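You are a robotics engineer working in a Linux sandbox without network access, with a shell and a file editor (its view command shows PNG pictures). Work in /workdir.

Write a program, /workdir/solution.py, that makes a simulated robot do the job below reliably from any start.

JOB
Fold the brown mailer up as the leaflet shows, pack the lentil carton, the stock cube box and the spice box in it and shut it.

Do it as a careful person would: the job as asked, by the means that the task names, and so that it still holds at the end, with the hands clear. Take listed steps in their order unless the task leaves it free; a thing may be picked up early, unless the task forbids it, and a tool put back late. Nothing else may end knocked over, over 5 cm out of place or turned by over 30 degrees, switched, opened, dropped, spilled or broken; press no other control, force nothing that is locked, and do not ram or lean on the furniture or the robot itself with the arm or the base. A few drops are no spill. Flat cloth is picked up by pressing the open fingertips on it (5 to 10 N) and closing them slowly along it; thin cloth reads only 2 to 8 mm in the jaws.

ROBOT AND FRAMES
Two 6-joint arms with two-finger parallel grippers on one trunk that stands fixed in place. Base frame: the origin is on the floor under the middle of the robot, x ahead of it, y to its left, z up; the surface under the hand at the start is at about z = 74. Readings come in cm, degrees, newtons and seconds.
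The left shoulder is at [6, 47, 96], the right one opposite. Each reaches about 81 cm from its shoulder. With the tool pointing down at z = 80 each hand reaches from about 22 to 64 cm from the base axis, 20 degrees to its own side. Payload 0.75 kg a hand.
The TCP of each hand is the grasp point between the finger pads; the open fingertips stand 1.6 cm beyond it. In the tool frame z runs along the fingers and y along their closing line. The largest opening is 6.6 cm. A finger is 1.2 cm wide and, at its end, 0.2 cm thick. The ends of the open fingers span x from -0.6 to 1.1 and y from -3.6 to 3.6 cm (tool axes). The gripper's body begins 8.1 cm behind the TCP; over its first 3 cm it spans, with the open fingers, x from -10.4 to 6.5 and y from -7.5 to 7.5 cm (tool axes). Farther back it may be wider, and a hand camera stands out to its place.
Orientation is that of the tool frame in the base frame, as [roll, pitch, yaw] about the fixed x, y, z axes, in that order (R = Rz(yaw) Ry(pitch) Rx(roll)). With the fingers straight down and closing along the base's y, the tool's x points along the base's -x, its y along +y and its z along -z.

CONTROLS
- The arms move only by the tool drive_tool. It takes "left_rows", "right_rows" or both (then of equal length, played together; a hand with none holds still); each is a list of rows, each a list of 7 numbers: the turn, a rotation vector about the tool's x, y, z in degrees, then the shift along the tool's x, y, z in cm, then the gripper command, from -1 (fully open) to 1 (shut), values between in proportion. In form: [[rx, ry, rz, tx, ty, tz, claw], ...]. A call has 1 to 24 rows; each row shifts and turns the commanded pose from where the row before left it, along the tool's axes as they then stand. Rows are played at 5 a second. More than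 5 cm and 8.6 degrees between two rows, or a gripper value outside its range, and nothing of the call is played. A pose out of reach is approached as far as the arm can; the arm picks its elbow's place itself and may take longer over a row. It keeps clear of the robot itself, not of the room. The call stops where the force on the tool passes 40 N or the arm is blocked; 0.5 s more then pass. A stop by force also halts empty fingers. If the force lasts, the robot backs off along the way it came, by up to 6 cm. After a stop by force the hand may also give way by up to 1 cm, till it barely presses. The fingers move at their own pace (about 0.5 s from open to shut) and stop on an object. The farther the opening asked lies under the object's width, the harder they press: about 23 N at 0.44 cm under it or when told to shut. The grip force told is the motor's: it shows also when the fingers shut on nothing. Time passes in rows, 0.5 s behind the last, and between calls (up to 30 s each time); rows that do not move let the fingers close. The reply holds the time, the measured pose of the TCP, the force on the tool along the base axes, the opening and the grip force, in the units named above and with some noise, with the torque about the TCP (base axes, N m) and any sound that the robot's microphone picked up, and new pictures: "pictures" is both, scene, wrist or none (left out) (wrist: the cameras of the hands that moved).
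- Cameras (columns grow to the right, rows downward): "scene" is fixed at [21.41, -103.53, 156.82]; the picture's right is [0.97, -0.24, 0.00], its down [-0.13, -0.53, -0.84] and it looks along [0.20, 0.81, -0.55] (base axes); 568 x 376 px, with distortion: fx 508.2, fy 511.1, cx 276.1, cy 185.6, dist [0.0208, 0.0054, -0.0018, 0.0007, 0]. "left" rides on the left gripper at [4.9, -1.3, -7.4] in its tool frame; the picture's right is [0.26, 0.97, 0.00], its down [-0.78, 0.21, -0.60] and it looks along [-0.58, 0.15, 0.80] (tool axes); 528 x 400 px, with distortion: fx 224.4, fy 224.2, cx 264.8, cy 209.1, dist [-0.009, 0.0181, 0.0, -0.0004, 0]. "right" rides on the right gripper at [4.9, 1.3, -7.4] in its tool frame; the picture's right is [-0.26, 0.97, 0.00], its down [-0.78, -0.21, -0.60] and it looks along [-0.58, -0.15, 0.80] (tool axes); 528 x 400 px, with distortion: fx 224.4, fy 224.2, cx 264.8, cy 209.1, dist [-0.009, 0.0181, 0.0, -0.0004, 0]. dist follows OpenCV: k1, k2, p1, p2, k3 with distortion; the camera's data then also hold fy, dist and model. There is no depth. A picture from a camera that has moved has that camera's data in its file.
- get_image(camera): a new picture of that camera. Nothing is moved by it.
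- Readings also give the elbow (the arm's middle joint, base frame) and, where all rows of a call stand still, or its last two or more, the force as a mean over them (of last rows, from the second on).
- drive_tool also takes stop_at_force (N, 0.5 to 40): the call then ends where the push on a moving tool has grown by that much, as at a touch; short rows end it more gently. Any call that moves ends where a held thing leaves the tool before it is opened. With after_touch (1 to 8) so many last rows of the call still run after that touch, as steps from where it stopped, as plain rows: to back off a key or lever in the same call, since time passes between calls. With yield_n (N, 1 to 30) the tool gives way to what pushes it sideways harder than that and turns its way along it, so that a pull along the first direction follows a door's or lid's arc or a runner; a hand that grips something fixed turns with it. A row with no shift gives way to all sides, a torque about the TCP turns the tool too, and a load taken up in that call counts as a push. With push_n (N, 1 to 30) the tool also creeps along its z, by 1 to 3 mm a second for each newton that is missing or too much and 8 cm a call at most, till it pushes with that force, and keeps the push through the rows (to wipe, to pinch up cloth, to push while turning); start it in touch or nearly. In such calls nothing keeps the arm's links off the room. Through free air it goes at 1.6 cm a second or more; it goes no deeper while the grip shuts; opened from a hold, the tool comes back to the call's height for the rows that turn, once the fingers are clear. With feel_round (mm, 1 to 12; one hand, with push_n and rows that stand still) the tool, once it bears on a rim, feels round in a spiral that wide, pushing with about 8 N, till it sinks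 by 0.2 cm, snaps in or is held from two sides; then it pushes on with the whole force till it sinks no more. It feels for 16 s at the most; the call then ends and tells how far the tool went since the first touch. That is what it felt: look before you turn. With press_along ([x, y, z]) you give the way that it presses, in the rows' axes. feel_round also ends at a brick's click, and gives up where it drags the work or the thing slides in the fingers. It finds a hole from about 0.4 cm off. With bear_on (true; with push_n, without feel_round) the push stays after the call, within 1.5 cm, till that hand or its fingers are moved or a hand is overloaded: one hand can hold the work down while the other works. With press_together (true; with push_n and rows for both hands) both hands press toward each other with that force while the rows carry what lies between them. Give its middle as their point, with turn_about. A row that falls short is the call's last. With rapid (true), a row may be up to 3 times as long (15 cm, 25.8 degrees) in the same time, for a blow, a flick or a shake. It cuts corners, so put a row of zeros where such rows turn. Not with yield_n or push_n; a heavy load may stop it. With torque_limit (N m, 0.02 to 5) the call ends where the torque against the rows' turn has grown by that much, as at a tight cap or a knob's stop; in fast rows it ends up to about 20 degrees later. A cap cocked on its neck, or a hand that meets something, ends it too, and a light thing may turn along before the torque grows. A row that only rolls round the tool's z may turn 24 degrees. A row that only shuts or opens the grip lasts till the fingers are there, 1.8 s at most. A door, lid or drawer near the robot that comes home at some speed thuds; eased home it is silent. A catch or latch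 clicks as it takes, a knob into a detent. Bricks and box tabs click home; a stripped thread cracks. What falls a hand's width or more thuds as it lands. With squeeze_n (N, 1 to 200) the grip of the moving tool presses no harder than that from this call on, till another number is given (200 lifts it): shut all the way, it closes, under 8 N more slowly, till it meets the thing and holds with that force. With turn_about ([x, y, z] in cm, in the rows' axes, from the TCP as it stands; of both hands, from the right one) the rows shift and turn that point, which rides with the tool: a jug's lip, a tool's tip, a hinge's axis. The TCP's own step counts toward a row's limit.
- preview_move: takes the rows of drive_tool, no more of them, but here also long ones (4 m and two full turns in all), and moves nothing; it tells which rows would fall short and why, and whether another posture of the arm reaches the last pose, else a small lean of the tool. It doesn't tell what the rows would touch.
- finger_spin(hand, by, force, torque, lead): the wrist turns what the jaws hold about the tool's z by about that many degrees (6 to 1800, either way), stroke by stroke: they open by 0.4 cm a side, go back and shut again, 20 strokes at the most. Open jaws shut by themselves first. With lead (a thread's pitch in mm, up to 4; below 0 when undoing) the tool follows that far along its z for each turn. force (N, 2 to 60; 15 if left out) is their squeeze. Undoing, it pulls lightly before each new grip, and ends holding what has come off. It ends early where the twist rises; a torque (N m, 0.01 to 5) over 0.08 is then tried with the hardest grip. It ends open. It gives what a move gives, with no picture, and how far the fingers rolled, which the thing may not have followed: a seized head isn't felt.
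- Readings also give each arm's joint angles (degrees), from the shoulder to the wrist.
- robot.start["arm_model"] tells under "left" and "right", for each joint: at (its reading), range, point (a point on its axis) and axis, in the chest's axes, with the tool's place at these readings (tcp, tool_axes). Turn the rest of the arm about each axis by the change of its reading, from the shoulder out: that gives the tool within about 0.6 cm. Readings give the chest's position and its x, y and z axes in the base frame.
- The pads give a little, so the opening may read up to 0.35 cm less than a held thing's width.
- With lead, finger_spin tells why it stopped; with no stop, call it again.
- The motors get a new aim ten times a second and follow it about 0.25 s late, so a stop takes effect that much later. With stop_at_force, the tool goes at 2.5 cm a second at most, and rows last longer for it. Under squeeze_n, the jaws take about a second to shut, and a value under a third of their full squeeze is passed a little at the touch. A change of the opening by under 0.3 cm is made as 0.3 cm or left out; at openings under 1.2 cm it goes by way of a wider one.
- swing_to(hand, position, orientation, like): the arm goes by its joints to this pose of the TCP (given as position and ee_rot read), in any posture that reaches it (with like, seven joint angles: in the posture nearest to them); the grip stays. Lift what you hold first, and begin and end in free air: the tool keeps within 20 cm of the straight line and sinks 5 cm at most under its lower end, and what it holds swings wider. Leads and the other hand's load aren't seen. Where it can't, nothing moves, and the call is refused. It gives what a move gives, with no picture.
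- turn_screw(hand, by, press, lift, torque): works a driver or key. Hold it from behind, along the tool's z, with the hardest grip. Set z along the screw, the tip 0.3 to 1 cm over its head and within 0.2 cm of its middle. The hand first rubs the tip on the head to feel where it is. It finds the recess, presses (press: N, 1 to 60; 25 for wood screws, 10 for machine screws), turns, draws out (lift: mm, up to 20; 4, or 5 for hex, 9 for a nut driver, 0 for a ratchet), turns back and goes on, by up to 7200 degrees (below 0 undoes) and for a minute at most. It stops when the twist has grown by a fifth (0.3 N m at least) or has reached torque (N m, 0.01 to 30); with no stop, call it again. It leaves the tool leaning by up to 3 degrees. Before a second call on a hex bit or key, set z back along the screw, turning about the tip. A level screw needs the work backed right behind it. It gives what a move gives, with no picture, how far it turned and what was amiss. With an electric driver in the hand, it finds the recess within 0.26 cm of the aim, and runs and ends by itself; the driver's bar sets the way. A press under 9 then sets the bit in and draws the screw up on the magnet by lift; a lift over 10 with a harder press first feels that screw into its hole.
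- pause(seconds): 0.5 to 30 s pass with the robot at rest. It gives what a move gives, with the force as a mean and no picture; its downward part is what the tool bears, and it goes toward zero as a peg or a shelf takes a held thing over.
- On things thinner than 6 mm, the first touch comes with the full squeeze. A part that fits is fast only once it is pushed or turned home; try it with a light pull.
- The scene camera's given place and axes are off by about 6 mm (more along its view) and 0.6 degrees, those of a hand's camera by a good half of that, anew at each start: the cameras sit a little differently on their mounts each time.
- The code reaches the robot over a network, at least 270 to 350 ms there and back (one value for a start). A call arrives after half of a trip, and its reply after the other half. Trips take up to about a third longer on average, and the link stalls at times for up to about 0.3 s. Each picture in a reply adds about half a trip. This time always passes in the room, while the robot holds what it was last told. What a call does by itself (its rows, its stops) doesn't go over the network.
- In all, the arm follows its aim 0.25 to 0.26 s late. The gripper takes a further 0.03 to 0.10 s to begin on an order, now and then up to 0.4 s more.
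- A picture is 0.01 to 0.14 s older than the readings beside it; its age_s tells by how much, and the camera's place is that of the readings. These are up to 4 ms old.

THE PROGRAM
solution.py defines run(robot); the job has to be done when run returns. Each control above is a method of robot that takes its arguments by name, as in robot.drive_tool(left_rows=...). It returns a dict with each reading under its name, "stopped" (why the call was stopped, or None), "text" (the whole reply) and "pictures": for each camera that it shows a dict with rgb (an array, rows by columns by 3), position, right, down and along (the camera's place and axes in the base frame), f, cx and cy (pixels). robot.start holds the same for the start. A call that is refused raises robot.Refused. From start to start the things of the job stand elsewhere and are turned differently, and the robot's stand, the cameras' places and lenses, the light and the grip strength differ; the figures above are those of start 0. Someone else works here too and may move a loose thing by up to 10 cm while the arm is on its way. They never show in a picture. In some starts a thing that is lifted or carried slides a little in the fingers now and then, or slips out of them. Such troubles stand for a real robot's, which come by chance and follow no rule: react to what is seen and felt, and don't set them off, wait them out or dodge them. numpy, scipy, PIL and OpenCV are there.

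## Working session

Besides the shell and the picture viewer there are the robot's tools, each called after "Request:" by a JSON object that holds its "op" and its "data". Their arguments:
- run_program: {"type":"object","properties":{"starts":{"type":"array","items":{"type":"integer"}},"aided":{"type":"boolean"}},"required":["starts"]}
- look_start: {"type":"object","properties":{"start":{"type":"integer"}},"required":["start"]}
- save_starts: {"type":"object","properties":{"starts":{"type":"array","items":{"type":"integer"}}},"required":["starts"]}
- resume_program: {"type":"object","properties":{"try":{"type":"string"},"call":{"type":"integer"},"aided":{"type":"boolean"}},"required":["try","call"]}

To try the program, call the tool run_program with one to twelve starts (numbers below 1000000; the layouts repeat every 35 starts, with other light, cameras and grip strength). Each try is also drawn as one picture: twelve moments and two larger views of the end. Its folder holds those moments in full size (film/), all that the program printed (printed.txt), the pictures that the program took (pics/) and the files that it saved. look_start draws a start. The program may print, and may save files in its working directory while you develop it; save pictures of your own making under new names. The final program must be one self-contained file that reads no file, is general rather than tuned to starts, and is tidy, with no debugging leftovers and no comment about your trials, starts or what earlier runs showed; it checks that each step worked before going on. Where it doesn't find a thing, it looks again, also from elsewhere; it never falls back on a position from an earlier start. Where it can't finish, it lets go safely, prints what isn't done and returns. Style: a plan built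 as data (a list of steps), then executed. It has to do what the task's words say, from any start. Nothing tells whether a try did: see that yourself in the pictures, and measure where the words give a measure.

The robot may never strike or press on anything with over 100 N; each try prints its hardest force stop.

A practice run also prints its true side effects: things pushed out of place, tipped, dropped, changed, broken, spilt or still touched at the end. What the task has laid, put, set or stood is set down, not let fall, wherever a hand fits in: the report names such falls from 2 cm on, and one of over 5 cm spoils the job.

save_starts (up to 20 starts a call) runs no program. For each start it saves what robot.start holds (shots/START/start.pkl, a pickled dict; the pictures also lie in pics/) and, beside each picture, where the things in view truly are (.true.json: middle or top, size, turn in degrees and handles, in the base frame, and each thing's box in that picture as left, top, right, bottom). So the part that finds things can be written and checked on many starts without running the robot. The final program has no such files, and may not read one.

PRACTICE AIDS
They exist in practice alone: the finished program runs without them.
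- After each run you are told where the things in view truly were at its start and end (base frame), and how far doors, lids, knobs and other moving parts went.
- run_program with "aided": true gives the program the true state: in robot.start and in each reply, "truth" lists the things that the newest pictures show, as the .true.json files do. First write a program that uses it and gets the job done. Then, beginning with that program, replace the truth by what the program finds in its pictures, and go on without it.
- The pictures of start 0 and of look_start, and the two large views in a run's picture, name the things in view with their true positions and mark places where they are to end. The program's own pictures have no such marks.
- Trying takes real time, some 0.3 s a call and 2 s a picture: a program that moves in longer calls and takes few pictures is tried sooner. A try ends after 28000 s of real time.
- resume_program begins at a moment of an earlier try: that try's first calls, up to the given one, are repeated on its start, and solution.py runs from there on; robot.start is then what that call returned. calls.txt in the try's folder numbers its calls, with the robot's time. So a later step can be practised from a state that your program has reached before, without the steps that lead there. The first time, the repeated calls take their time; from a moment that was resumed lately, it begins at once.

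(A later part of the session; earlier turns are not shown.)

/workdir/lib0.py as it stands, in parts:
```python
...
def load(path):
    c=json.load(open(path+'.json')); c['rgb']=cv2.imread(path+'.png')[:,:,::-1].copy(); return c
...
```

Request:
{"op": "run_program", "data": {"starts": [1038,0,9,25,27,1025], "aided": true}}

```text
start 1038: the program ran to its end; ended at 1373 s after 653 calls; force stops 0; side effects: none; picture: runs/098_start1038/film.png
truly, at the start (base frame, cm): brown mailer middle [33.7, -0.5, 74.1], turned -98.0 degrees; lentil carton middle [46.9, 30.6, 74.9], turned -111.0 degrees; brown mailer inside top [34.1, -0.6, 74.3], turned -98.0 degrees; stock cube box middle [47.8, 21.4, 74.9], turned -61.0 degrees; spice box middle [56.9, -24.8, 74.9], turned -69.0 degrees; brown mailer left inner wall middle [36.3, 18.5, 74.1], turned to 0.0 degrees (shut 90.0, open 0.0); brown mailer left wall top middle [35.9, 15.3, 74.1], turned to 0.0 degrees (shut 90.0, open 0.0); brown mailer right outer wall middle [32.0, -13.1, 74.1], turned to -0.0 degrees (shut 90.0, open 0.0); brown mailer right wall top middle [31.5, -16.3, 74.1], turned to 0.0 degrees (shut 90.0, open 0.0); brown mailer right inner wall middle [31.1, -19.5, 74.1], turned to 0.0 degrees (shut 90.0, open 0.0); brown mailer left outer wall middle [35.5, 12.1, 74.1], turned to -0.0 degrees (shut 90.0, open 0.0); brown mailer right back ear middle [40.6, -13.7, 74.1], turned to 0.0 degrees (shut 90.0, open 0.0); brown mailer right front ear middle [23.5, -11.3, 74.1], turned to -0.0 degrees (shut 90.0, open 0.0); brown mailer left back ear middle [44.0, 10.3, 74.1], turned to 0.0 degrees (shut 90.0, open 0.0); brown mailer left front ear middle [26.8, 12.7, 74.1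], turned to -0.0 degrees (shut 90.0, open 0.0); brown mailer back wall middle [42.4, -1.7, 74.1], turned to -0.0 degrees (shut 90.0, open 0.0)
truly, at the end (base frame, cm): brown mailer middle [39.3, 1.5, 74.1], turned -89.0 degrees; lentil carton middle [40.2, 6.3, 75.2], turned -91.0 degrees; brown mailer inside top [39.7, 1.5, 74.3], turned -89.0 degrees; stock cube box middle [40.1, -3.6, 75.2], turned -87.0 degrees; spice box middle [39.3, 0.9, 75.2], turned -89.0 degrees; brown mailer left lid wing middle [45.1, 12.4, 85.8], turned to 1.1 degrees (shut 90.0, open 0.0); brown mailer right lid wing middle [45.5, -9.3, 85.8], turned to -1.0 degrees (shut 90.0, open 0.0); brown mailer right wall top middle [39.5, -8.1, 80.0], turned to 81.1 degrees (shut 90.0, open 0.0); brown mailer left front ear middle [35.9, 10.9, 76.9], turned to 89.5 degrees (shut 90.0, open 0.0); brown mailer left outer wall middle [39.2, 11.3, 77.1], turned to 89.5 degrees (shut 90.0, open 0.0); brown mailer right outer wall middle [39.5, -8.4, 77.1], turned to 89.6 degrees (shut 90.0, open 0.0); brown mailer left inner wall middle [39.2, 10.6, 77.2], turned to 95.5 degrees (shut 90.0, open 0.0); brown mailer right inner wall middle [39.5, -7.7, 77.2], turned to 98.1 degrees (shut 90.0, open 0.0); eight-sided hub middle [26.0, -38.5, 77.9], turned -90.0 degrees; marble foot middle [40.0, -38.5, 76.7], turned -90.0 degrees; brown mailer tuck flap middle [45.3, 1.6, 94.0], turned to -0.0 degrees (shut 90.0, open 0.0)
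truly, parts that move: brown mailer left inner wall turns from 90 (shut) to 0 (open) degrees: 0 at the start, 0 to 99.1 on the way, 95.5 at the end; brown mailer left wall top turns from 90 (shut) to 0 (open) degrees: 0 at the start, -0.1 to 98.8 on the way, 83.7 at the end; brown mailer right outer wall turns from 90 (shut) to 0 (open) degrees: -0 at the start, -0.2 to 90.5 on the way, 89.6 at the end; brown mailer right wall top turns from 90 (shut) to 0 (open) degrees: 0 at the start, -0.1 to 99 on the way, 81.1 at the end; brown mailer right inner wall turns from 90 (shut) to 0 (open) degrees: 0 at the start, 0 to 110.1 on the way, 98.1 at the end; brown mailer left outer wall turns from 90 (shut) to 0 (open) degrees: -0 at the start, -0.2 to 90.6 on the way, 89.5 at the end; brown mailer right back ear turns from 90 (shut) to 0 (open) degrees: 0 at the start, -17 to 160.8 on the way, 89.5 at the end; brown mailer right front ear turns from 90 (shut) to 0 (open) degrees: -0 at the start, -36.4 to 157.6 on the way, 89.5 at the end
FAILED at 24 make room for the wings: it does not look right

start 0: the program ran to its end; ended at 1331 s after 688 calls; force stops 0; side effects: none; picture: runs/098_start0/film.png
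truly, at the start (base frame, cm): brown mailer middle [33.6, -3.4, 74.1], turned -93.0 degrees; lentil carton middle [42.2, 25.1, 74.9], turned -101.0 degrees; brown mailer inside top [34.0, -3.4, 74.3], turned -93.0 degrees; stock cube box middle [47.4, 14.7, 74.9], turned -113.0 degrees; spice box middle [50.0, -24.7, 74.9], turned -76.0 degrees; brown mailer right outer wall middle [33.0, -16.1, 74.1], turned to -0.0 degrees (shut 90.0, open 0.0); brown mailer right wall top middle [32.8, -19.4, 74.1], turned to 0.0 degrees (shut 90.0, open 0.0); brown mailer right back ear middle [41.7, -15.9, 74.1], turned to 0.0 degrees (shut 90.0, open 0.0); brown mailer back wall middle [42.4, -3.8, 74.1], turned to -0.0 degrees (shut 90.0, open 0.0); brown mailer right front ear middle [24.4, -15.0, 74.1], turned to -0.0 degrees (shut 90.0, open 0.0); brown mailer front wall middle [24.9, -2.9, 74.1], turned to 0.0 degrees (shut 90.0, open 0.0); brown mailer right inner wall middle [32.7, -22.5, 74.1], turned to 0.0 degrees (shut 90.0, open 0.0); brown mailer left wall top middle [34.4, 12.6, 74.1], turned to 0.0 degrees (shut 90.0, open 0.0); brown mailer left outer wall middle [34.3, 9.3, 74.1], turned to -0.0 degrees (shut 90.0, open 0.0); brown mailer left inner wall middle [34.6, 15.8, 74.1], turned to 0.0 degrees (shut 90.0, open 0.0); brown mailer right lid wing middle [50.6, -15.1, 74.1], turned to 0.0 degrees (shut 90.0, open 0.0)
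truly, at the end (base frame, cm): brown mailer middle [37.2, 2.9, 74.1], turned -93.0 degrees; lentil carton middle [38.2, 9.0, 75.2], turned -90.0 degrees; brown mailer inside top [37.6, 2.9, 74.3], turned -93.0 degrees; stock cube box middle [37.2, -3.2, 75.2], turned -95.0 degrees; spice box middle [35.8, 5.3, 76.5], turned -150.0 degrees; brown mailer left wall top middle [37.7, 12.4, 79.9], turned to 90.5 degrees (shut 90.0, open 0.0); brown mailer left lid wing middle [43.7, 13.4, 85.8], turned to 1.1 degrees (shut 90.0, open 0.0); brown mailer left front ear middle [34.4, 12.6, 77.0], turned to 89.5 degrees (shut 90.0, open 0.0); brown mailer left outer wall middle [37.7, 12.7, 77.1], turned to 89.5 degrees (shut 90.0, open 0.0); brown mailer left inner wall middle [37.7, 12.0, 77.1], turned to 89.0 degrees (shut 90.0, open 0.0); brown mailer right lid wing middle [42.6, -8.3, 85.8], turned to -1.3 degrees (shut 90.0, open 0.0); brown mailer right wall top middle [36.6, -6.6, 80.0], turned to 82.2 degrees (shut 90.0, open 0.0); brown mailer right outer wall middle [36.6, -7.0, 77.1], turned to 89.6 degrees (shut 90.0, open 0.0); brown mailer right inner wall middle [36.7, -6.2, 77.2], turned to 97.0 degrees (shut 90.0, open 0.0); eight-sided hub middle [26.0, -38.5, 77.9], turned -90.0 degrees; brown mailer front wall middle [31.2, 3.2, 77.0], turned to 89.3 degrees (shut 90.0, open 0.0)
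truly, parts that move: brown mailer right outer wall turns from 90 (shut) to 0 (open) degrees: -0 at the start, -0.2 to 90.5 on the way, 89.6 at the end; brown mailer right wall top turns from 90 (shut) to 0 (open) degrees: 0 at the start, -0.1 to 98.1 on the way, 82.2 at the end; brown mailer right back ear turns from 90 (shut) to 0 (open) degrees: 0 at the start, -13.3 to 163.7 on the way, 89.5 at the end; brown mailer back wall turns from 90 (shut) to 0 (open) degrees: -0 at the start, -0 to 148 on the way, 89.7 at the end; brown mailer right front ear turns from 90 (shut) to 0 (open) degrees: -0 at the start, -36.9 to 157.2 on the way, 89.5 at the end; brown mailer front wall turns from 90 (shut) to 0 (open) degrees: 0 at the start, 0 to 149 on the way, 89.3 at the end; brown mailer right inner wall turns from 90 (shut) to 0 (open) degrees: 0 at the start, 0 to 109.5 on the way, 97 at the end; brown mailer left wall top turns from 90 (shut) to 0 (open) degrees: 0 at the start, -0.1 to 98.6 on the way, 90.5 at the end
FAILED at 23 pack the spice box: the spice box is not between the fingers

start 9: the program ran to its end; ended at 1121 s after 547 calls; force stops 0; side effects: none; picture: runs/098_start9/film.png
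truly, at the start (base frame, cm): brown mailer middle [34.4, -4.4, 74.1], turned -81.0 degrees; lentil carton middle [41.4, 27.6, 74.9], turned -57.0 degrees; brown mailer inside top [34.8, -4.3, 74.3], turned -81.0 degrees; stock cube box middle [47.1, 17.8, 74.9], turned -55.0 degrees; spice box middle [55.4, -20.4, 74.9], turned -55.0 degrees; brown mailer right outer wall middle [36.4, -17.0, 74.1], turned to -0.0 degrees (shut 90.0, open 0.0); brown mailer right front ear middle [27.7, -17.6, 74.1], turned to -0.0 degrees (shut 90.0, open 0.0); brown mailer right wall top middle [36.9, -20.1, 74.1], turned to 0.0 degrees (shut 90.0, open 0.0); brown mailer right inner wall middle [37.4, -23.3, 74.1], turned to 0.0 degrees (shut 90.0, open 0.0); brown mailer front wall middle [25.8, -5.7, 74.1], turned to 0.0 degrees (shut 90.0, open 0.0); brown mailer right back ear middle [44.9, -15.0, 74.1], turned to 0.0 degrees (shut 90.0, open 0.0); brown mailer back wall middle [43.2, -3.0, 74.1], turned to -0.0 degrees (shut 90.0, open 0.0); brown mailer left inner wall middle [31.5, 14.6, 74.1], turned to 0.0 degrees (shut 90.0, open 0.0); brown mailer left wall top middle [32.0, 11.4, 74.1], turned to 0.0 degrees (shut 90.0, open 0.0); brown mailer left outer wall middle [32.5, 8.2, 74.1], turned to -0.0 degrees (shut 90.0, open 0.0); brown mailer left back ear middle [41.1, 8.9, 74.1], turned to 0.0 degrees (shut 90.0, open 0.0)
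truly, at the end (base frame, cm): brown mailer middle [39.0, 1.8, 74.1], turned -90.0 degrees; lentil carton middle [39.6, 6.3, 75.2], turned -91.0 degrees; brown mailer inside top [39.4, 1.8, 74.3], turned -90.0 degrees; stock cube box middle [39.7, -3.4, 75.2], turned -89.0 degrees; spice box middle [39.4, 1.1, 75.2], turned -89.0 degrees; brown mailer left front ear middle [35.6, 11.3, 76.9], turned to 89.5 degrees (shut 90.0, open 0.0); brown mailer left outer wall middle [38.9, 11.6, 77.1], turned to 89.5 degrees (shut 90.0, open 0.0); brown mailer left inner wall middle [38.9, 10.9, 77.1], turned to 92.8 degrees (shut 90.0, open 0.0); brown mailer right lid wing middle [45.0, -9.0, 85.8], turned to -1.1 degrees (shut 90.0, open 0.0); brown mailer right wall top middle [39.0, -7.7, 80.0], turned to 80.5 degrees (shut 90.0, open 0.0); brown mailer right outer wall middle [39.0, -8.1, 77.1], turned to 89.6 degrees (shut 90.0, open 0.0); brown mailer right inner wall middle [39.0, -7.3, 77.2], turned to 98.7 degrees (shut 90.0, open 0.0); eight-sided hub middle [26.0, -38.5, 77.9], turned -90.0 degrees; marble foot middle [40.0, -38.5, 76.7], turned -90.0 degrees; brown mailer lid middle [45.0, 1.8, 85.7], turned to 0.1 degrees (shut 90.0, open 0.0); brown mailer front wall middle [33.1, 1.8, 77.0], turned to 89.6 degrees (shut 90.0, open 0.0)
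truly, parts that move: brown mailer right outer wall turns from 90 (shut) to 0 (open) degrees: -0 at the start, -0.2 to 90.5 on the way, 89.6 at the end; brown mailer right front ear turns from 90 (shut) to 0 (open) degrees: -0 at the start, -36.7 to 162.9 on the way, 89.5 at the end; brown mailer right wall top turns from 90 (shut) to 0 (open) degrees: 0 at the start, 0 to 98.8 on the way, 80.5 at the end; brown mailer right inner wall turns from 90 (shut) to 0 (open) degrees: 0 at the start, 0 to 109.7 on the way, 98.7 at the end; brown mailer front wall turns from 90 (shut) to 0 (open) degrees: 0 at the start, 0 to 149.2 on the way, 89.6 at the end; brown mailer right back ear turns from 90 (shut) to 0 (open) degrees: 0 at the start, -14.8 to 161.9 on the way, 89.5 at the end; brown mailer back wall turns from 90 (shut) to 0 (open) degrees: -0 at the start, -0 to 148.6 on the way, 89.6 at the end; brown mailer left inner wall turns from 90 (shut) to 0 (open) degrees: 0 at the start, 0 to 109.2 on the way, 92.8 at the end
done

start 25: the program ran to its end; ended at 1372 s after 646 calls; force stops 0; side effects: none; picture: runs/098_start25/film.png
truly, at the start (base frame, cm): brown mailer middle [35.1, -2.3, 74.1], turned -64.0 degrees; lentil carton middle [51.5, 30.6, 74.9], turned -61.0 degrees; brown mailer inside top [35.4, -2.1, 74.3], turned -64.0 degrees; stock cube box middle [55.1, 20.7, 74.9], turned -87.0 degrees; spice box middle [55.5, -25.3, 74.9], turned -96.0 degrees; brown mailer left back ear middle [37.5, 12.4, 74.1], turned to 0.0 degrees (shut 90.0, open 0.0); brown mailer left wall top middle [28.0, 12.1, 74.1], turned to 0.0 degrees (shut 90.0, open 0.0); brown mailer left outer wall middle [29.4, 9.2, 74.1], turned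 to -0.0 degrees (shut 90.0, open 0.0); brown mailer left inner wall middle [26.6, 14.9, 74.1], turned to 0.0 degrees (shut 90.0, open 0.0); brown mailer left lid wing middle [46.1, 15.2, 74.1], turned to 0.0 degrees (shut 90.0, open 0.0); brown mailer left front ear middle [21.9, 4.8, 74.1], turned to -0.0 degrees (shut 90.0, open 0.0); brown mailer back wall middle [43.0, 1.6, 74.1], turned to -0.0 degrees (shut 90.0, open 0.0); brown mailer front wall middle [27.2, -6.1, 74.1], turned to 0.0 degrees (shut 90.0, open 0.0); brown mailer lid middle [50.7, 5.4, 74.1], turned to -0.0 degrees (shut 90.0, open 0.0); brown mailer right front ear middle [32.6, -17.0, 74.1], turned to -0.0 degrees (shut 90.0, open 0.0); brown mailer right outer wall middle [40.7, -13.7, 74.1], turned to -0.0 degrees (shut 90.0, open 0.0)
truly, at the end (base frame, cm): brown mailer middle [39.2, 1.5, 74.1], turned -90.0 degrees; lentil carton middle [40.2, 6.1, 75.2], turned -93.0 degrees; brown mailer inside top [39.6, 1.5, 74.3], turned -90.0 degrees; stock cube box middle [40.7, -3.6, 75.2], turned -91.0 degrees; spice box middle [39.5, 1.0, 75.2], turned -91.0 degrees; brown mailer left lid wing middle [45.2, 12.3, 85.8], turned to 1.1 degrees (shut 90.0, open 0.0); brown mailer right lid wing middle [45.2, -9.4, 85.8], turned to -0.9 degrees (shut 90.0, open 0.0); brown mailer left wall top middle [39.2, 11.0, 80.0], turned to 89.6 degrees (shut 90.0, open 0.0); brown mailer right wall top middle [39.2, -8.1, 80.0], turned to 80.7 degrees (shut 90.0, open 0.0); brown mailer left front ear middle [35.9, 11.0, 76.9], turned to 89.5 degrees (shut 90.0, open 0.0); brown mailer left outer wall middle [39.2, 11.3, 77.1], turned to 89.5 degrees (shut 90.0, open 0.0); brown mailer right outer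 wall middle [39.2, -8.4, 77.1], turned to 89.6 degrees (shut 90.0, open 0.0); brown mailer left inner wall middle [39.2, 10.6, 77.1], turned to 89.7 degrees (shut 90.0, open 0.0); brown mailer right inner wall middle [39.2, -7.7, 77.2], turned to 98.5 degrees (shut 90.0, open 0.0); eight-sided hub middle [26.0, -38.5, 77.9], turned -90.0 degrees; marble foot middle [40.0, -38.5, 76.7], turned -90.0 degrees
truly, parts that move: brown mailer left back ear turns from 90 (shut) to 0 (open) degrees: 0 at the start, -38.5 to 161.6 on the way, 89.5 at the end; brown mailer left wall top turns from 90 (shut) to 0 (open) degrees: 0 at the start, 0 to 98.7 on the way, 89.6 at the end; brown mailer left outer wall turns from 90 (shut) to 0 (open) degrees: -0 at the start, -0.2 to 90.5 on the way, 89.5 at the end; brown mailer left inner wall turns from 90 (shut) to 0 (open) degrees: 0 at the start, 0 to 106.7 on the way, 89.7 at the end; brown mailer left lid wing turns from 90 (shut) to 0 (open) degrees: 0 at the start, 0 to 1.5 on the way, 1.1 at the end; brown mailer left front ear turns from 90 (shut) to 0 (open) degrees: -0 at the start, -29.9 to 162.2 on the way, 89.5 at the end; brown mailer back wall turns from 90 (shut) to 0 (open) degrees: -0 at the start, -0 to 148.8 on the way, 89.7 at the end; brown mailer front wall turns from 90 (shut) to 0 (open) degrees: 0 at the start, 0 to 148.8 on the way, 89.7 at the end
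done

start 27: the program ran to its end; ended at 1124 s after 555 calls; force stops 0; side effects: none; picture: runs/098_start27/film.png
truly, at the start (base frame, cm): brown mailer middle [30.9, -0.6, 74.1], turned -79.0 degrees; lentil carton middle [46.3, 28.6, 74.9], turned -111.0 degrees; brown mailer inside top [31.3, -0.6, 74.3], turned -79.0 degrees; stock cube box middle [55.2, 19.3, 74.9], turned -80.0 degrees; spice box middle [45.4, -19.6, 74.9], turned -68.0 degrees; brown mailer left back ear middle [37.2, 12.9, 74.1], turned to 0.0 degrees (shut 90.0, open 0.0); brown mailer left lid wing middle [46.2, 13.3, 74.1], turned to 0.0 degrees (shut 90.0, open 0.0); brown mailer left wall top middle [28.0, 15.1, 74.1], turned to 0.0 degrees (shut 90.0, open 0.0); brown mailer left inner wall middle [27.4, 18.2, 74.1], turned to 0.0 degrees (shut 90.0, open 0.0); brown mailer left outer wall middle [28.6, 11.9, 74.1], turned to -0.0 degrees (shut 90.0, open 0.0); brown mailer back wall middle [39.6, 1.0, 74.1], turned to -0.0 degrees (shut 90.0, open 0.0); brown mailer lid middle [48.1, 2.6, 74.1], turned to -0.0 degrees (shut 90.0, open 0.0); brown mailer left front ear middle [20.2, 9.7, 74.1], turned to -0.0 degrees (shut 90.0, open 0.0); brown mailer front wall middle [22.3, -2.2, 74.1], turned to 0.0 degrees (shut 90.0, open 0.0); brown mailer right outer wall middle [33.3, -13.2, 74.1], turned to -0.0 degrees (shut 90.0, open 0.0); brown mailer right front ear middle [24.6, -14.1, 74.1], turned to -0.0 degrees (shut 90.0, open 0.0)
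truly, at the end (base frame, cm): brown mailer middle [39.1, 1.6, 74.1], turned -90.0 degrees; lentil carton middle [39.9, 6.2, 75.2], turned -94.0 degrees; brown mailer inside top [39.5, 1.6, 74.3], turned -90.0 degrees; stock cube box middle [39.9, -3.5, 75.2], turned -89.0 degrees; spice box middle [39.1, 1.0, 75.2], turned -89.0 degrees; brown mailer left wall top middle [39.1, 11.1, 80.0], turned to 81.4 degrees (shut 90.0, open 0.0); brown mailer left lid wing middle [45.0, 12.4, 85.8], turned to 1.2 degrees (shut 90.0, open 0.0); brown mailer left front ear middle [35.8, 11.1, 76.9], turned to 89.5 degrees (shut 90.0, open 0.0); brown mailer left outer wall middle [39.1, 11.4, 77.1], turned to 89.6 degrees (shut 90.0, open 0.0); brown mailer left inner wall middle [39.1, 10.7, 77.2], turned to 97.8 degrees (shut 90.0, open 0.0); brown mailer right lid wing middle [45.1, -9.3, 85.8], turned to -1.1 degrees (shut 90.0, open 0.0); brown mailer right wall top middle [39.0, -7.9, 80.0], turned to 80.4 degrees (shut 90.0, open 0.0); brown mailer right outer wall middle [39.0, -8.3, 77.1], turned to 89.6 degrees (shut 90.0, open 0.0); brown mailer right inner wall middle [39.0, -7.6, 77.2], turned to 98.8 degrees (shut 90.0, open 0.0); eight-sided hub middle [26.0, -38.5, 77.9], turned -90.0 degrees; marble foot middle [40.0, -38.5, 76.7], turned -90.0 degrees
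truly, parts that move: brown mailer left back ear turns from 90 (shut) to 0 (open) degrees: 0 at the start, -39.9 to 164.9 on the way, 89.5 at the end; brown mailer left lid wing turns from 90 (shut) to 0 (open) degrees: 0 at the start, 0 to 1.5 on the way, 1.2 at the end; brown mailer left wall top turns from 90 (shut) to 0 (open) degrees: 0 at the start, 0 to 98.7 on the way, 81.4 at the end; brown mailer left inner wall turns from 90 (shut) to 0 (open) degrees: 0 at the start, 0 to 110.7 on the way, 97.8 at the end; brown mailer left outer wall turns from 90 (shut) to 0 (open) degrees: -0 at the start, -0.2 to 90.6 on the way, 89.6 at the end; brown mailer back wall turns from 90 (shut) to 0 (open) degrees: -0 at the start, -0.1 to 149.6 on the way, 89.6 at the end; brown mailer lid turns from 90 (shut) to 0 (open) degrees: -0 at the start, -0.9 to 1.5 on the way, -0 at the end; brown mailer left front ear turns from 90 (shut) to 0 (open) degrees: -0 at the start, -32.3 to 163 on the way, 89.5 at the end
done

start 1025: the program ran to its end; ended at 1220 s after 578 calls; force stops 0; side effects: none; picture: runs/098_start1025/film.png
truly, at the start (base frame, cm): brown mailer middle [34.5, 0.3, 74.1], turned -95.0 degrees; lentil carton middle [38.6, 26.8, 74.9], turned -67.0 degrees; brown mailer inside top [34.9, 0.2, 74.3], turned -95.0 degrees; stock cube box middle [50.7, 20.0, 74.9], turned -111.0 degrees; spice box middle [51.0, -30.0, 74.9], turned -73.0 degrees; brown mailer left wall top middle [36.0, 16.2, 74.1], turned to 0.0 degrees (shut 90.0, open 0.0); brown mailer left inner wall middle [36.3, 19.4, 74.1], turned to 0.0 degrees (shut 90.0, open 0.0); brown mailer left outer wall middle [35.7, 13.0, 74.1], turned to -0.0 degrees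 (shut 90.0, open 0.0); brown mailer left back ear middle [44.3, 11.5, 74.1], turned to 0.0 degrees (shut 90.0, open 0.0); brown mailer left front ear middle [27.0, 13.1, 74.1], turned to -0.0 degrees (shut 90.0, open 0.0); brown mailer right outer wall middle [33.4, -12.4, 74.1], turned to -0.0 degrees (shut 90.0, open 0.0); brown mailer left lid wing middle [53.0, 9.5, 74.1], turned to 0.0 degrees (shut 90.0, open 0.0); brown mailer right wall top middle [33.1, -15.6, 74.1], turned to 0.0 degrees (shut 90.0, open 0.0); brown mailer right front ear middle [24.8, -11.0, 74.1], turned to -0.0 degrees (shut 90.0, open 0.0); brown mailer right back ear middle [42.1, -12.6, 74.1], turned to 0.0 degrees (shut 90.0, open 0.0); brown mailer back wall middle [43.3, -0.5, 74.1], turned to -0.0 degrees (shut 90.0, open 0.0)
truly, at the end (base frame, cm): brown mailer middle [38.5, 1.5, 74.1], turned -90.0 degrees; lentil carton middle [39.2, 6.3, 75.2], turned -90.0 degrees; brown mailer inside top [38.9, 1.5, 74.3], turned -90.0 degrees; stock cube box middle [39.8, -3.4, 75.2], turned -89.0 degrees; spice box middle [38.8, 1.1, 75.2], turned -89.0 degrees; brown mailer left lid wing middle [44.4, 12.4, 85.8], turned to 1.1 degrees (shut 90.0, open 0.0); brown mailer left front ear middle [35.2, 11.0, 76.9], turned to 89.6 degrees (shut 90.0, open 0.0); brown mailer left outer wall middle [38.5, 11.4, 77.1], turned to 89.5 degrees (shut 90.0, open 0.0); brown mailer left inner wall middle [38.5, 10.6, 77.1], turned to 85.5 degrees (shut 90.0, open 0.0); brown mailer right lid wing middle [44.6, -9.3, 85.8], turned to -1.0 degrees (shut 90.0, open 0.0); brown mailer right wall top middle [38.6, -8.0, 80.0], turned to 80.7 degrees (shut 90.0, open 0.0); brown mailer right outer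 wall middle [38.6, -8.3, 77.1], turned to 89.6 degrees (shut 90.0, open 0.0); brown mailer right inner wall middle [38.6, -7.6, 77.2], turned to 98.5 degrees (shut 90.0, open 0.0); brown mailer lid middle [44.5, 1.5, 85.7], turned to -0.0 degrees (shut 90.0, open 0.0); brown mailer front wall middle [32.6, 1.5, 77.0], turned to 89.7 degrees (shut 90.0, open 0.0); brown mailer tuck flap middle [44.5, 1.5, 94.0], turned to -0.0 degrees (shut 90.0, open 0.0)
truly, parts that move: brown mailer left wall top turns from 90 (shut) to 0 (open) degrees: 0 at the start, -0.1 to 98.7 on the way, 93.8 at the end; brown mailer left inner wall turns from 90 (shut) to 0 (open) degrees: 0 at the start, 0 to 109.3 on the way, 85.5 at the end; brown mailer left outer wall turns from 90 (shut) to 0 (open) degrees: -0 at the start, -0.2 to 90.6 on the way, 89.5 at the end; brown mailer left back ear turns from 90 (shut) to 0 (open) degrees: 0 at the start, -40.4 to 164.7 on the way, 89.6 at the end; brown mailer left front ear turns from 90 (shut) to 0 (open) degrees: -0 at the start, -32 to 164.6 on the way, 89.6 at the end; brown mailer right outer wall turns from 90 (shut) to 0 (open) degrees: -0 at the start, -0.2 to 90.5 on the way, 89.6 at the end; brown mailer left lid wing turns from 90 (shut) to 0 (open) degrees: 0 at the start, 0 to 1.5 on the way, 1.1 at the end; brown mailer right wall top turns from 90 (shut) to 0 (open) degrees: 0 at the start, -0.2 to 97.5 on the way, 80.7 at the end
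done
```

```bash
cd /workdir && for r in 1038 9 25 27 1025; do echo == $r; sed -n '/^22 make/,$p' runs/098_start$r/dev.txt | grep -E "inside|^2[0-9] |FAIL|STOP"; done; echo; sed -n '/^20 /,$p' runs/098_start0/dev.txt | cut -c1-200; grep close_up runs/098_start1038/moves.txt | head -14 | cut -c1-170
```

```text
== 1038
22 make room between them #504
  inside q[0.98] err [-0. -0.] 0.1 le 2.4..7.5 st -7.9..-3.4
23 pack the spice box #529
  inside q[0.99] err [-0. -0.] 0.1 le 2.9..8.0 st -8.5..-3.8 sp -2.7..1.8
24 make room for the wings #552
  inside q[0.98] err [ 0. -0.] 0.2 le 2.8..7.9 st -7.5..-2.8 sp -2.7..1.9
  inside q[0.98] err [0. 0.] 0.4 le 2.7..7.9 st -7.5..-2.8 sp -2.7..2.0
  inside q[0.98] err [ 0. -0.] 0.3 le 2.6..7.8 st -7.5..-2.9 sp -2.7..2.0
  inside q[0.97] err [-0.  -0.1] 0.2 le 2.5..7.7 st -7.5..-2.8 sp -2.6..2.0
  inside q[0.98] err [-0.  -0.1] -0.2 le 2.5..7.8 st -7.5..-2.8 sp -2.4..2.2
  inside q[0.98] err [ 0.  -0.1] -0.1 le 2.4..7.6 st -7.5..-2.9 sp -2.6..2.0
FAILED at 24 make room for the wings: it does not look right
== 9
22 make room between them #485
  inside q[0.97] err [-0.1 -0.2] 0.0 le 2.3..7.3 st -8.2..-3.7
23 pack the spice box #508
  inside q[0.97] err [-0.1 -0.2] 0.1 le 2.6..7.8 st -8.5..-3.9 sp -2.9..1.7
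24 make room for the wings #526
  inside q[0.97] err [-0.1 -0.2] 0.1 le 2.2..7.3 st -7.5..-2.9 sp -2.7..1.9
== 25
22 make room between them #484
  inside q[0.96] err [ 0.1 -0.1] -0.3 le 2.2..7.2 st -8.5..-3.8
23 pack the spice box #507
  inside q[0.98] err [ 0.  -0.1] -0.1 le 2.6..7.9 st -8.8..-4.2 sp -2.9..1.6
24 make room for the wings #529
  inside q[0.94] err [ 0.1 -0.2] -0.2 le 2.5..7.8 st -7.9..-3.2 sp -2.9..1.6
  inside q[0.98] err [ 0.1 -0.1] -0.2 le 2.5..7.8 st -7.7..-3.1 sp -2.8..1.8
  inside q[0.98] err [ 0.1 -0.3] -0.2 le 2.4..7.7 st -7.4..-2.8 sp -2.5..2.1
  inside q[0.97] err [ 0.1 -0.3] -0.1 le 2.4..7.7 st -7.4..-2.8 sp -2.5..2.2
  inside q[0.94] err [ 0.  -0.2] -0.1 le 2.2..7.7 st -7.4..-2.8 sp -2.5..2.2
  inside q[0.96] err [ 0.1 -0.2] -0.1 le 2.2..7.5 st -7.4..-2.8 sp -2.5..2.0
== 27
22 make room between them #494
  inside q[0.95] err [-0.  -0.1] -0.3 le 2.5..7.5 st -8.1..-3.4
23 pack the spice box #516
  inside q[0.99] err [-0.1 -0.2] -0.1 le 2.8..8.3 st -8.7..-4.0 sp -3.0..1.7
24 make room for the wings #534
  inside q[0.99] err [-0.1 -0.3] -0.1 le 2.2..7.5 st -7.5..-2.8 sp -2.6..2.0
== 1025
22 make room between them #445
  inside q[0.98] err [0.  0.3] 1.1 le 2.4..7.4 st -8.5..-4.0
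23 pack the spice box #468
  inside q[0.96] err [0.  0.3] 1.0 le 2.7..7.7 st -8.7..-4.1 sp -3.0..1.5
24 make room for the wings #490
  inside q[0.98] err [0.  0.3] 1.1 le 2.7..7.7 st -7.9..-3.3 sp -3.1..1.4
  inside q[0.97] err [0.  0.3] 1.1 le 2.6..7.6 st -7.7..-3.1 sp -2.9..1.7
  inside q[0.97] err [0.  0.3] 1.4 le 2.5..7.6 st -7.6..-2.9 sp -2.8..1.8
  inside q[0.98] err [0.1 0.4] 1.5 le 2.5..7.5 st -7.3..-2.7 sp -2.5..2.1

20 pack the lentil carton #410
  try
  lenti s [45.  36.5] -6 s0.30 err [-5.3  0.9] -14
  lenti l [50.5 36.2] 7 s0.62 err [ 0.1 -0.2] -0
  lenti l [50.3 36.6] 8 s0.63 err [-0.   0.2] -0
  lenti l [50.2 36.6] 8 s0.61 err [-0.1  0.2] -0
    # 424 STOP stopped in row 5 (left hand): the held thing left the tool; th ['pack:1373']
  FAILED: stopped in row 5 (left hand): the held thing left the tool; the commanded pose is now the measured o
   [fail] [-0.2  0. ] -0.4 t0 Rt=82 | l [10.3 34.6  3.9] e[0. 0. 0.] w0.07 F[-2.  1. -0.] r [ -7.6 -21.4  15.5] e[0. 0. 0.] w6.59 F[-0. -0.  0.]
  lenti r [ 31.4 -10.5] 67 s-0.00 in [ -7.5 -12. ] 68 err [-25.1 -43.8] 59
  lenti r [30. 15.] -54 s-0.00 in [-9.4 13.3] -53 err [-23.1 -18.4] -62
  inside q[0.99, 0.97] err [-0.2 -0.1] -0.3 le 32.1..38.5
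  try
  lenti s [50.5 37. ] 16 s0.35 err [0.2 0.6] 8
  lenti l [50.6 36.4] 7 s0.63 err [0.3 0. ] -1
  lenti l [50.2 36.6] 7 s0.62 err [-0.1  0.2] -1
  lenti l [50.2 36.6] 7 s0.60 err [-0.1  0.2] -1
  lenti r [39.6  4.7] -1 s0.60 in [0.4 3.4] 0 err [-0.1 -0. ] 0
  inside q[0.97] err [-0.2 -0.2] -0.2 le 0.9..5.9
21 pack the stock cube box #462
  try
  stock s [56.9 27.8] -2 s0.62 err [ 0.8 -0.3] -10
  stock l [56.1 28.1] 8 s0.61 err [0.1 0.2] 1
  stock l [55.9 28.1] 7 s0.62 err [-0.1  0.2] -0
  lenti r [39.6  4.7] -1 s0.60 in [0.4 3.4] 0 err [-0.2 -0.1] 0
  stock r [39.6 -2.5] -1 s0.70 in [ 0.6 -3.9] 0 err [-0.1 -0.1] 0
  inside q[1.0] err [-0.2 -0.1] -0.0 le 0.9..5.9 st -6.1..-1.6
22 make room between them #490
  try
  lenti r [39.7  6.2] -1 s0.58 in [0.5 4.8] -0 err [-0.1  0. ] 1
  stock r [39.7 -4.3] -2 s0.78 in [ 0.6 -5.7] -1 err [-0.  -0.1] -0
  inside q[0.97] err [-0.2 -0.1] 0.0 le 2.3..7.3 st -8.1..-3.4
23 pack the spice box #513
  try
  spice s [ 58.4 -22.4] 2 s0.73 err [0.1 0. ] 1
  spice r [ 58.2 -22.5] 0 s0.63 err [-0.1 -0.1] -0
  spice r [ 53.8 -12.6] 14 s-0.01 err [-8.5  2.9] 15
  FAILED: the spice box is no longer where it was
   [fail] [0.2 0.1] -0.0 t0 Rt=82 Ri=98 | l [-5.2 19.3 13.5] e[-0.1  0.   0.1] w0.0 F[ 2. -2. -3.] r [ 18.9 -23.6   3. ] e[ 0.   0.  -0.1] w6.59 F[-9. -4.  3.]
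  lenti r [39.7  6.2] -1 s0.58 in [0.5 4.9] -0 err [-0.2 -0. ] 1
  stock r [39.6 -4.4] -2 s0.78 in [ 0.6 -5.7] -1 err [-0.1 -0.2] -0
  spice r [31.9 -8.7] 68 s0.00 in [ -7.  -10.1] 69 err [-30.4   6.7] 68
  lenti r [39.8  6.4] -0 s0.59 in [0.6 5. ] 0 err [-0.   0.2] 2
  stock r [39.7 -4.3] -1 s0.74 in [ 0.7 -5.6] -1 err [ 0. -0.] 1
  spice r [31.4 13.7] 11 s-0.00 in [-7.9 12.2] 12 err [-31.   29.1] 11
  inside q[0.97, 0.97] err [-0.2 -0.1] -0.1 le 2.5..7.5 st -7.9..-3.3 sp -25.9..-21.3
  try
  spice s [ 62.4 -15.6] 2 s0.74 err [ 0.1 -0.1] 3
  spice s [ 62.4 -15.6] 2 s0.75 err [ 0.1 -0.1] 3
  spice r [ 62.4 -15.6] -0 s0.83 err [ 0.2 -0.1] 0
  spice r [ 62.5 -15.6] -1 s0.80 err [ 0.2 -0.1] -0
  spice r [ 58.4 -22.4] 0 s0.63 err [-0.2 -0.1] 0
  spice r [ 58.4 -22.4] 0 s0.63 err [-0.1 -0.2] 0
  lenti r [38.8  6.2] 24 s0.53 in [1.  5.5] -4 err [-0.2  0. ] -0
  stock r [43.2 -3.7] 77 s0.56 in [ 0.2 -5.3] 49 err [-0.5  0.3] 51
  spice r [39.   1.1] -2 s0.70 in [-1.2  0.9] -30 err [ 0.  -0.1] 1 TILT 20 z76.3
  inside q[0.87] err [-0.3 -0.1] -0.3 le 2.7..8.4 st -9.3..-1.4 sp -2.4..4.2
  FAILED: the right hand cannot reach [ 50.9 -20.8  83.6]
   [fail] [0.3 0.1] 0.2 t0 Rt=82 Ri=97 | l [ 3.8 20.5 13.7] e[-0.1  0.1  0.3] w0.0 F[-0. -0.  0.] r [-2.3  2.2 11.1] e[-0.   0.4  0.1] w6.59 F[ 7. 13. -1.]
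  look [38.9  1.1] 3.3 q[0.7] err [ 0.  -0.1] 0.7 Rt=90/82 Ri=90/97
  look [38.9  1.1] 3.3 q[0.72] err [ 0.1 -0.1] 0.7 Rt=90/82 Ri=90/97
  look [38.9  1.1] 3.2 q[0.74] err [ 0.1 -0.1] 0.5 Rt=90/82 Ri=90/97
  look [38.9  1.1] 2.9 q[0.73] err [0.2 0. ] 0.9 Rt=90/82 Ri=90/97
  try
  spice r [37.3  1.8] -27 s0.61 in [-1.6  0.8] -30 err [ 0.  -0.2] 2 TILT 20 z76.2
  spice r [36.6  1.8] -31 s0.56 in [-2.2  0.8] -34 err [-0.  -0.2] -0 TILT 20 z76.2
  FAILED: the spice box is not between the fingers
   [fail] [-1.9 -0.4] -6.7 t0 Rt=82 Ri=97 | l [-6.4 21.3 15. ] e[-0.1 -0.  -0. ] w6.59 F[ 0. -0.  0.] r [-1.9  1.3  2.2] e[0.3 0.5 0.9] w3.07 F[-4. -5. 12.]
  lenti r [38.8  7.3] -8 s0.46 in [1.1 6.3] -3 err [-0.1  0.3] 0
  stock r [37.2 -4.9] -6 s0.48 in [ 0.5 -6. ] -2 err [ 0.  -0.3] -0
  spice r [35.9  3.6] -35 s0.43 in [-1.4  2.4] -31 err [-0.7 -0.1] 36 TILT 90 z76.5
  inside q[0.97] err [-0.2 -0.2] -0.3 le 3.5..9.0 st -8.4..-3.7 sp -0.9..5.4
  try
  spice r [36.3  3.1] 16 s0.50 in [-1.   1.9] 21 err [-0.1  0.1] 88 TILT 90 z76.5
  spice r [36.1  3. ] 15 s0.55 in [-1.2  1.8] 19 err [-0.1 -0.1] 86 TILT 90 z76.5
  FAILED: the spice box is not between the fingers
   [fail] [ 0.3 -0. ] 2.1 t0 Rt=82 Ri=97 | l [-7.4 20.3 15. ] e[-0.1 -0.  -0. ] w6.59 F[-0. -0.  0.] r [-1.4  2.5  2.2] e[-0.3  0.6  0.8] w3.18 F[0. 0. 8.]
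  lenti r [38.4  9.1] -1 s0.30 in [0.9 6.7] 2 err [-0.   0.3] -1
  stock r [37.3 -3.6] -5 s0.75 in [ 0.5 -6.1] -2 err [-0.1 -0.2] -0
  spice r [36.   5.6] -27 s0.45 in [-1.4  3.1] -23 err [-0.5  0.2] 33 TILT 90 z76.5
  inside q[0.95] err [-0.2 -0.2] 0.3 le 4.1..9.4 st -8.4..-3.7 sp -0.1..6.2
FAILED at 23 pack the spice box: the spice box is not between the fingers
#554 close_up:1421 r [-3.  -9.1  6.5] e[-0.   0.1  0.2] r0 w0.0 F[-2. -1. 16.]
#557 close_up:1428 l [1.4 9.4 2.8] e[ 0.  -0.  -0.1] r0 w5.02 F[ 1. -1. -5.] r [-3.  -9.1  6.5] e[-0.   0.1  0.2] r0 w0.0 F[-1. -2. 16.]
#558 close_up:1429 l [1.6 9.  2.2] e[0.2 0.4 0.1] r1 w4.92 F[-7. 10. 11.] r [-3.  -9.1  6.5] e[0.  0.1 0.2] r0 w0.0 F[-0. -1. 15.]
#559 close_up:1430 l [ 1.3 10.2  9.1] e[-0.1 -0.2  0.1] r0 w5.02 F[ 6. -6. -3.] r [-3.  -9.1  6.5] e[-0.   0.1  0.2] r0 w0.0 F[-1. -1. 15.]
#560 close_up:1431 r [ -5.  -19.2  13.3] e[ 0. -0.  0.] r0 w0.0 F[ 5.  2. -3.]
#563 close_up:1421 l [-2.9  9.1  6.5] e[ 0.1 -0.1  0.2] r1 w0.0 F[-0.  2. 16.]
#570 close_up:1428 l [-2.9  9.1  6.5] e[ 0.1 -0.1  0.2] r1 w0.0 F[-1.  1. 15.] r [  0.8 -10.1   2.7] e[-0.1 -0.1 -0.2] r0 w4.98 F[ 5.  5. -4.]
#571 close_up:1429 l [-2.9  9.1  6.5] e[ 0.1 -0.1  0.2] r1 w0.0 F[-1.  2. 16.] r [ 1.3 -9.2  2.2] e[ 0.4 -0.6  0.1] r1 w4.92 F[ -6. -10.  10.]
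#572 close_up:1430 l [-2.9  9.1  6.5] e[ 0.1 -0.1  0.2] r1 w0.0 F[-1.  2. 17.] r [  0.9 -10.4   9.1] e[0.  0.  0.1] r0 w4.98 F[ 5.  8. -2.]
#573 close_up:1431 l [-5.  19.1 13.5] e[-0.  -0.1  0.2] r0 w0.0 F[ 6. -3. -3.]
#581 close_up:1421 r [-2.9 -9.2  6.4] e[0.1 0.1 0.1] r0 w0.0 F[-3. -2. 17.]
#585 close_up:1428 l [1.4 9.5 2.8] e[-0.   0.  -0.1] r0 w5.02 F[ 5. -7. -5.] r [-2.9 -9.1  6.4] e[0.1 0.1 0.1] r0 w0.0 F[-2. -4. 17.]
#586 close_up:1429 l [1.7 9.1 2.2] e[0.3 0.5 0.1] r1 w4.92 F[-8. 11. 13.] r [-2.9 -9.2  6.4] e[0.1 0.  0.1] r0 w0.0 F[-2. -2. 17.]
#587 close_up:1430 l [ 1.5 10.3  8.8] e[ 0.  -0.1 -0.2] r0 w5.02 F[ 6. -6. -3.] r [-2.9 -9.2  6.4] e[0.1 0.1 0.1] r0 w0.0 F[-2. -3. 16.]
```

```bash
cd /workdir && cat > /tmp/l.py <<'EOF'
import pickle,cv2,numpy as np
L=pickle.load(open('runs/098_start0/log.pkl','rb'))
ims=[]
for l in L:
    if l['tag'] in('23','fail') and 513<l['n']<600:
        m=l['truth'].get('brown mailer'); 
        print(l['n'],l['cam'],l['by'],m and (m['centre'],m['yaw']),{k[13:]:(v['centre'],v.get('now')) for k,v in l['truth'].items() if 'right lid wing' in k or k.endswith(' lid')}, l['tips']['right'][0].round(1))
        im=cv2.imdecode(l['data']['rgb'],1)[...,::-1].copy(); im=cv2.resize(im,(480,340)); cv2.putText(im,f"{l['n']} {l['cam']}",(4,16),0,0.6,(0,255,255),2); ims.append(im)
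while len(ims)%4: ims.append(ims[0]*0)
cv2.imwrite('/tmp/m2.png',np.vstack([np.hstack(ims[i:i+4]) for i in range(0,min(len(ims),20),4)]))
EOF
python3 /tmp/l.py; awk -F'[# ]' '$2>=513 && $2<=590' runs/098_start0/moves.txt | cut -c1-130
```

```text
514 scene find_good ([39.1, 1.7, 74.1], -91.0) {'right lid wing': ([45.0, -9.2, 85.8], -1.1)} [ 34.  -22.6  88.8]
517 right take_good ([39.1, 1.7, 74.1], -91.0) {'right lid wing': ([45.0, -9.2, 85.8], -1.1), 'lid': ([45.1, 1.6, 85.7], 0.0)} [ 56.6 -22.5  81.3]
520 right take_good ([39.1, 1.7, 74.1], -91.0) {'right lid wing': ([45.0, -9.2, 85.8], -1.1), 'lid': ([45.1, 1.6, 85.7], 0.0)} [ 57.6 -22.5  77. ]
521 scene show ([39.1, 1.7, 74.1], -91.0) {'right lid wing': ([45.0, -9.2, 85.8], -1.1), 'lid': ([45.1, 1.6, 85.7], 0.0)} [ 57.6 -22.5  77. ]
522 left show ([39.1, 1.7, 74.1], -91.0) {'right lid wing': ([45.0, -9.2, 85.8], -1.1)} [ 57.6 -22.5  77. ]
523 right show ([39.1, 1.7, 74.1], -91.0) {'right lid wing': ([45.0, -9.2, 85.8], -1.1)} [ 57.6 -22.5  77. ]
530 right look_inside ([39.1, 1.7, 74.1], -91.0) {'lid': ([45.1, 1.6, 85.7], 0.0), 'right lid wing': ([45.0, -9.2, 85.8], -1.1)} [37.4  1.4 85. ]
532 right look_inside ([39.1, 1.7, 74.1], -91.0) {'lid': ([45.1, 1.6, 85.7], 0.0), 'right lid wing': ([45.0, -9.2, 85.8], -1.1)} [36.1  0.  86.5]
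534 scene find_good ([39.1, 1.7, 74.1], -91.0) {'right lid wing': ([45.0, -9.2, 85.8], -1.1)} [ 33.8 -22.6  88.9]
535 scene find_good ([39.1, 1.7, 74.1], -91.0) {'right lid wing': ([45.0, -9.2, 85.8], -1.1)} [ 33.8 -22.6  88.9]
538 right take_good ([42.2, 1.9, 74.1], -71.0) {'right lid wing': ([51.7, -6.3, 85.8], -2.1)} [ 57.5 -16.   79.7]
542 right take_good ([42.9, 2.1, 74.1], -66.0) {'right lid wing': ([53.1, -5.2, 85.8], -1.1)} [ 60.8 -15.6  76.5]
563 right take_good ([43.0, 2.2, 74.1], -65.0) {'right lid wing': ([53.2, -5.0, 85.8], -1.5)} [ 56.6 -22.6  81.5]
565 right take_good ([43.0, 2.2, 74.1], -65.0) {'right lid wing': ([53.2, -5.0, 85.8], -1.5)} [ 57.7 -22.5  77.1]
579 right look_inside ([40.5, 1.3, 74.1], -62.0) {'lid': ([45.8, 4.1, 85.7], -0.3)} [37.4  1.7 85.1]
580 scene show ([40.5, 1.3, 74.1], -62.0) {'lid': ([45.8, 4.1, 85.7], -0.3)} [37.4  1.7 85.1]
581 left show ([40.5, 1.3, 74.1], -62.0) {'lid': ([45.8, 4.1, 85.7], -0.3)} [37.4  1.7 85.1]
582 right show ([40.5, 1.3, 74.1], -62.0) {'lid': ([45.8, 4.1, 85.7], -0.3)} [37.4  1.7 85.1]
594 scene look ([38.6, 1.4, 74.1], -87.0) {'right lid wing': ([45.2, -9.1, 85.8], -1.4)} [ 31.5 -20.   89.1]
595 left look ([38.6, 1.4, 74.1], -87.0) {'right lid wing': ([45.2, -9.1, 85.8], -1.4)} [ 31.5 -20.   89.1]
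596 right look ([38.6, 1.4, 74.1], -87.0) {'right lid wing': ([45.2, -9.1, 85.8], -1.4)} [ 31.5 -20.   89.1]
#513 leave:1292 r [ -4.8 -24.1  14.8] e[ 0.2 -0.1 -0.2] r0 w6.59 F[ 4.  5. -2.]
#516 take_good:1207 r [ 17.8 -23.6   7.3] e[-0.1 -0.  -0.1] r0 w6.59 F[-8. -5.  1.]
#519 take_good:1207 r [ 18.9 -23.6   3. ] e[ 0.   0.  -0.1] r0 w6.59 F[-9. -4.  3.]
#524 <lambda>:1983 r [ 18.9 -23.5   3. ] e[ 0.1  0.2 -0. ] r0 w6.59 F[ 0. -0.  2.]
#525 <lambda>:1984 r [ 17.  -23.7  10.2] e[ 0.  -0.  -0.1] r0 w6.59 F[ 8.  5. -2.]
#526 <lambda>:1985 r [ 17.  -28.   13.2] e[ 0.  -0.3  0. ] r0 w6.59 F[ 9.  5. -1.]
#528 enter:1287 r [-1.2 -9.9  9.7] e[-0.2  0.1  0.1] r0 w6.59 F[-4. -7.  0.]
#529 look_inside:1301 r [-1.8 -0.  11. ] e[-0.3 -0.   0. ] r0 w6.59 F[ -6. -11.  -0.]
#531 look_inside:1301 r [-3.  -1.4 12.5] e[-0.   0.1  0. ] r0 w6.59 F[ 7. 11. -2.]
#533 leave:1292 r [ -5.  -24.   14.9] e[ 0.  -0.  -0.1] r0 w6.59 F[ 4.  5. -1.]
#537 take_good:1207 r [ 18.7 -17.    5.7] e[ 0.  -0.1  0.1] r0 w6.59 F[-6. -4.  3.]
#541 take_good:1207 r [ 22.  -16.6   2.5] e[0.1 0.  0. ] r0 w6.59 F[ 7.  6. -5.]
#545 take_good:1213 r [ 22.3 -16.6   2. ] e[ 0.1 -0.  -0.1] r0 w5.77 F[ 8.  6. -6.]
#551 take_good:1214 r [ 23.5 -16.4   0.8] e[-0.1  0.2  0.1] r0 w5.77 F[2. 2. 2.]
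#552 take_good:1215 r [ 23.5 -16.4   0.7] e[-0.2  0.2  0. ] r0 w4.4 F[-0.  0.  3.]
#553 set_aside:1250 r [ 19.7 -23.8   3.2] e[-0.1 -0.2 -0.2] r0 w4.4 F[ 6.  3. -6.]
#557 put_good:1227 r [ 19.8 -23.5   2.9] e[ 0.  0. -0.] r0 w4.4 F[ 1.  2. -5.]
#558 put_good:1228 r [ 19.8 -23.4   0.6] e[0.1 0.2 0.1] r0 w4.4 F[-5. -4.  6.]
#559 put_good:1229 r [ 19.7 -23.5   0.5] e[-0.   0.1 -0.1] r0 w5.7 F[-5. -3.  4.]
#560 put_good:1231 r [ 19.8 -23.6   9.8] e[ 0.  -0.1  0.1] r0 w5.7 F[ 2.  2. -4.]
#562 take_good:1207 r [ 17.9 -23.7   7.5] e[-0.1 -0.1  0.1] r0 w6.59 F[-5. -3.  2.]
#564 take_good:1207 r [ 19.  -23.6   3.1] e[-0.  -0.1  0. ] r0 w6.59 F[-8. -4.  2.]
#566 take_good:1213 r [ 19.2 -23.5   2.7] e[ 0.1 -0.   0.1] r0 w5.77 F[-8. -5.  2.]
#567 take_good:1214 r [ 19.8 -23.6   1.1] e[ 0.1 -0.1  0. ] r0 w5.77 F[-9. -5.  3.]
#568 take_good:1215 r [ 19.8 -23.6   1.1] e[ 0.1 -0.1  0. ] r0 w4.4 F[-7. -4.  3.]
#570 pack:1373 r [-0.2 -0.4  9.1] e[-0.   0.1 -0.2] r0 w4.4 F[ -6. -10.   0.]
#574 put_good:1227 r [ 0.4 -0.4  3.9] e[-0.   0.1 -0.1] r0 w4.4 F[ 7. 10. -3.]
#575 put_good:1228 r [ 0.8 -0.2  2.7] e[0.4 0.3 1.2] r1 w4.4 F[-1. -2. 15.]
#576 put_good:1229 r [ 0.7 -0.2  2.2] e[0.3 0.3 0.7] r1 w5.03 F[-3. -5.  9.]
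#577 put_good:1231 r [ 0.2 -0.5 10.7] e[-0.2 -0.   0.1] r0 w5.0 F[ 0.  1. -4.]
#578 look_inside:1301 r [-1.7  0.3 11.1] e[-0.2  0.3  0.1] r0 w6.59 F[ 7. 13. -1.]
#579 leave:1292 r [-2.3  2.2 11.1] e[-0.   0.4  0.1] r0 w6.59 F[12.  8. -1.]
#583 <lambda>:1983 r [-2.4  2.2 11.2] e[-0.   0.3  0.2] r0 w6.59 F[11.  7. -1.]
#584 <lambda>:1984 r [-3.9  2.7 18.2] e[-0.  -0.  -0.1] r0 w6.59 F[ 1. -0. -3.]
#585 <lambda>:1985 r [-3.7 -1.6 18.2] e[ 0.2 -0.3 -0. ] r0 w6.59 F[12.  6.  1.]
#586 slide_box:1714 l [-3.1  9.1  7.5] e[-0.1 -0.1  0.1] r1 w0.0 F[ 0. -1.  2.] r [-2.9 -9.2  7.4] e[ 0.1 -0.  -0. ] r0 w0.0 F[ 3.
#587 slide_box:1715 l [-3.1  9.1  6.4] e[-0.1 -0.1  0.2] r0 w0.0 F[-0. -1.  6.] r [-2.9 -9.1  6.5] e[0.1 0.1 0.3] r1 w0.0 F[-1. -1
#588 slide_box:1717 l [-3.5  8.9  6.5] e[-0.5 -0.3  0.3] r1 w0.0 F[-4.  0.  6.] r [-2.5 -9.3  6.5] e[ 0.5 -0.1  0.3] r1 w0.0 F[ 6.
#589 slide_box:1718 l [-4.9 19.2 13.1] e[ 0.1  0.  -0.1] r0 w0.0 F[ 5. -4. -2.] r [ -4.7 -19.1  13.1] e[ 0.3  0.1 -0.1] r0 w0.0 F[
```

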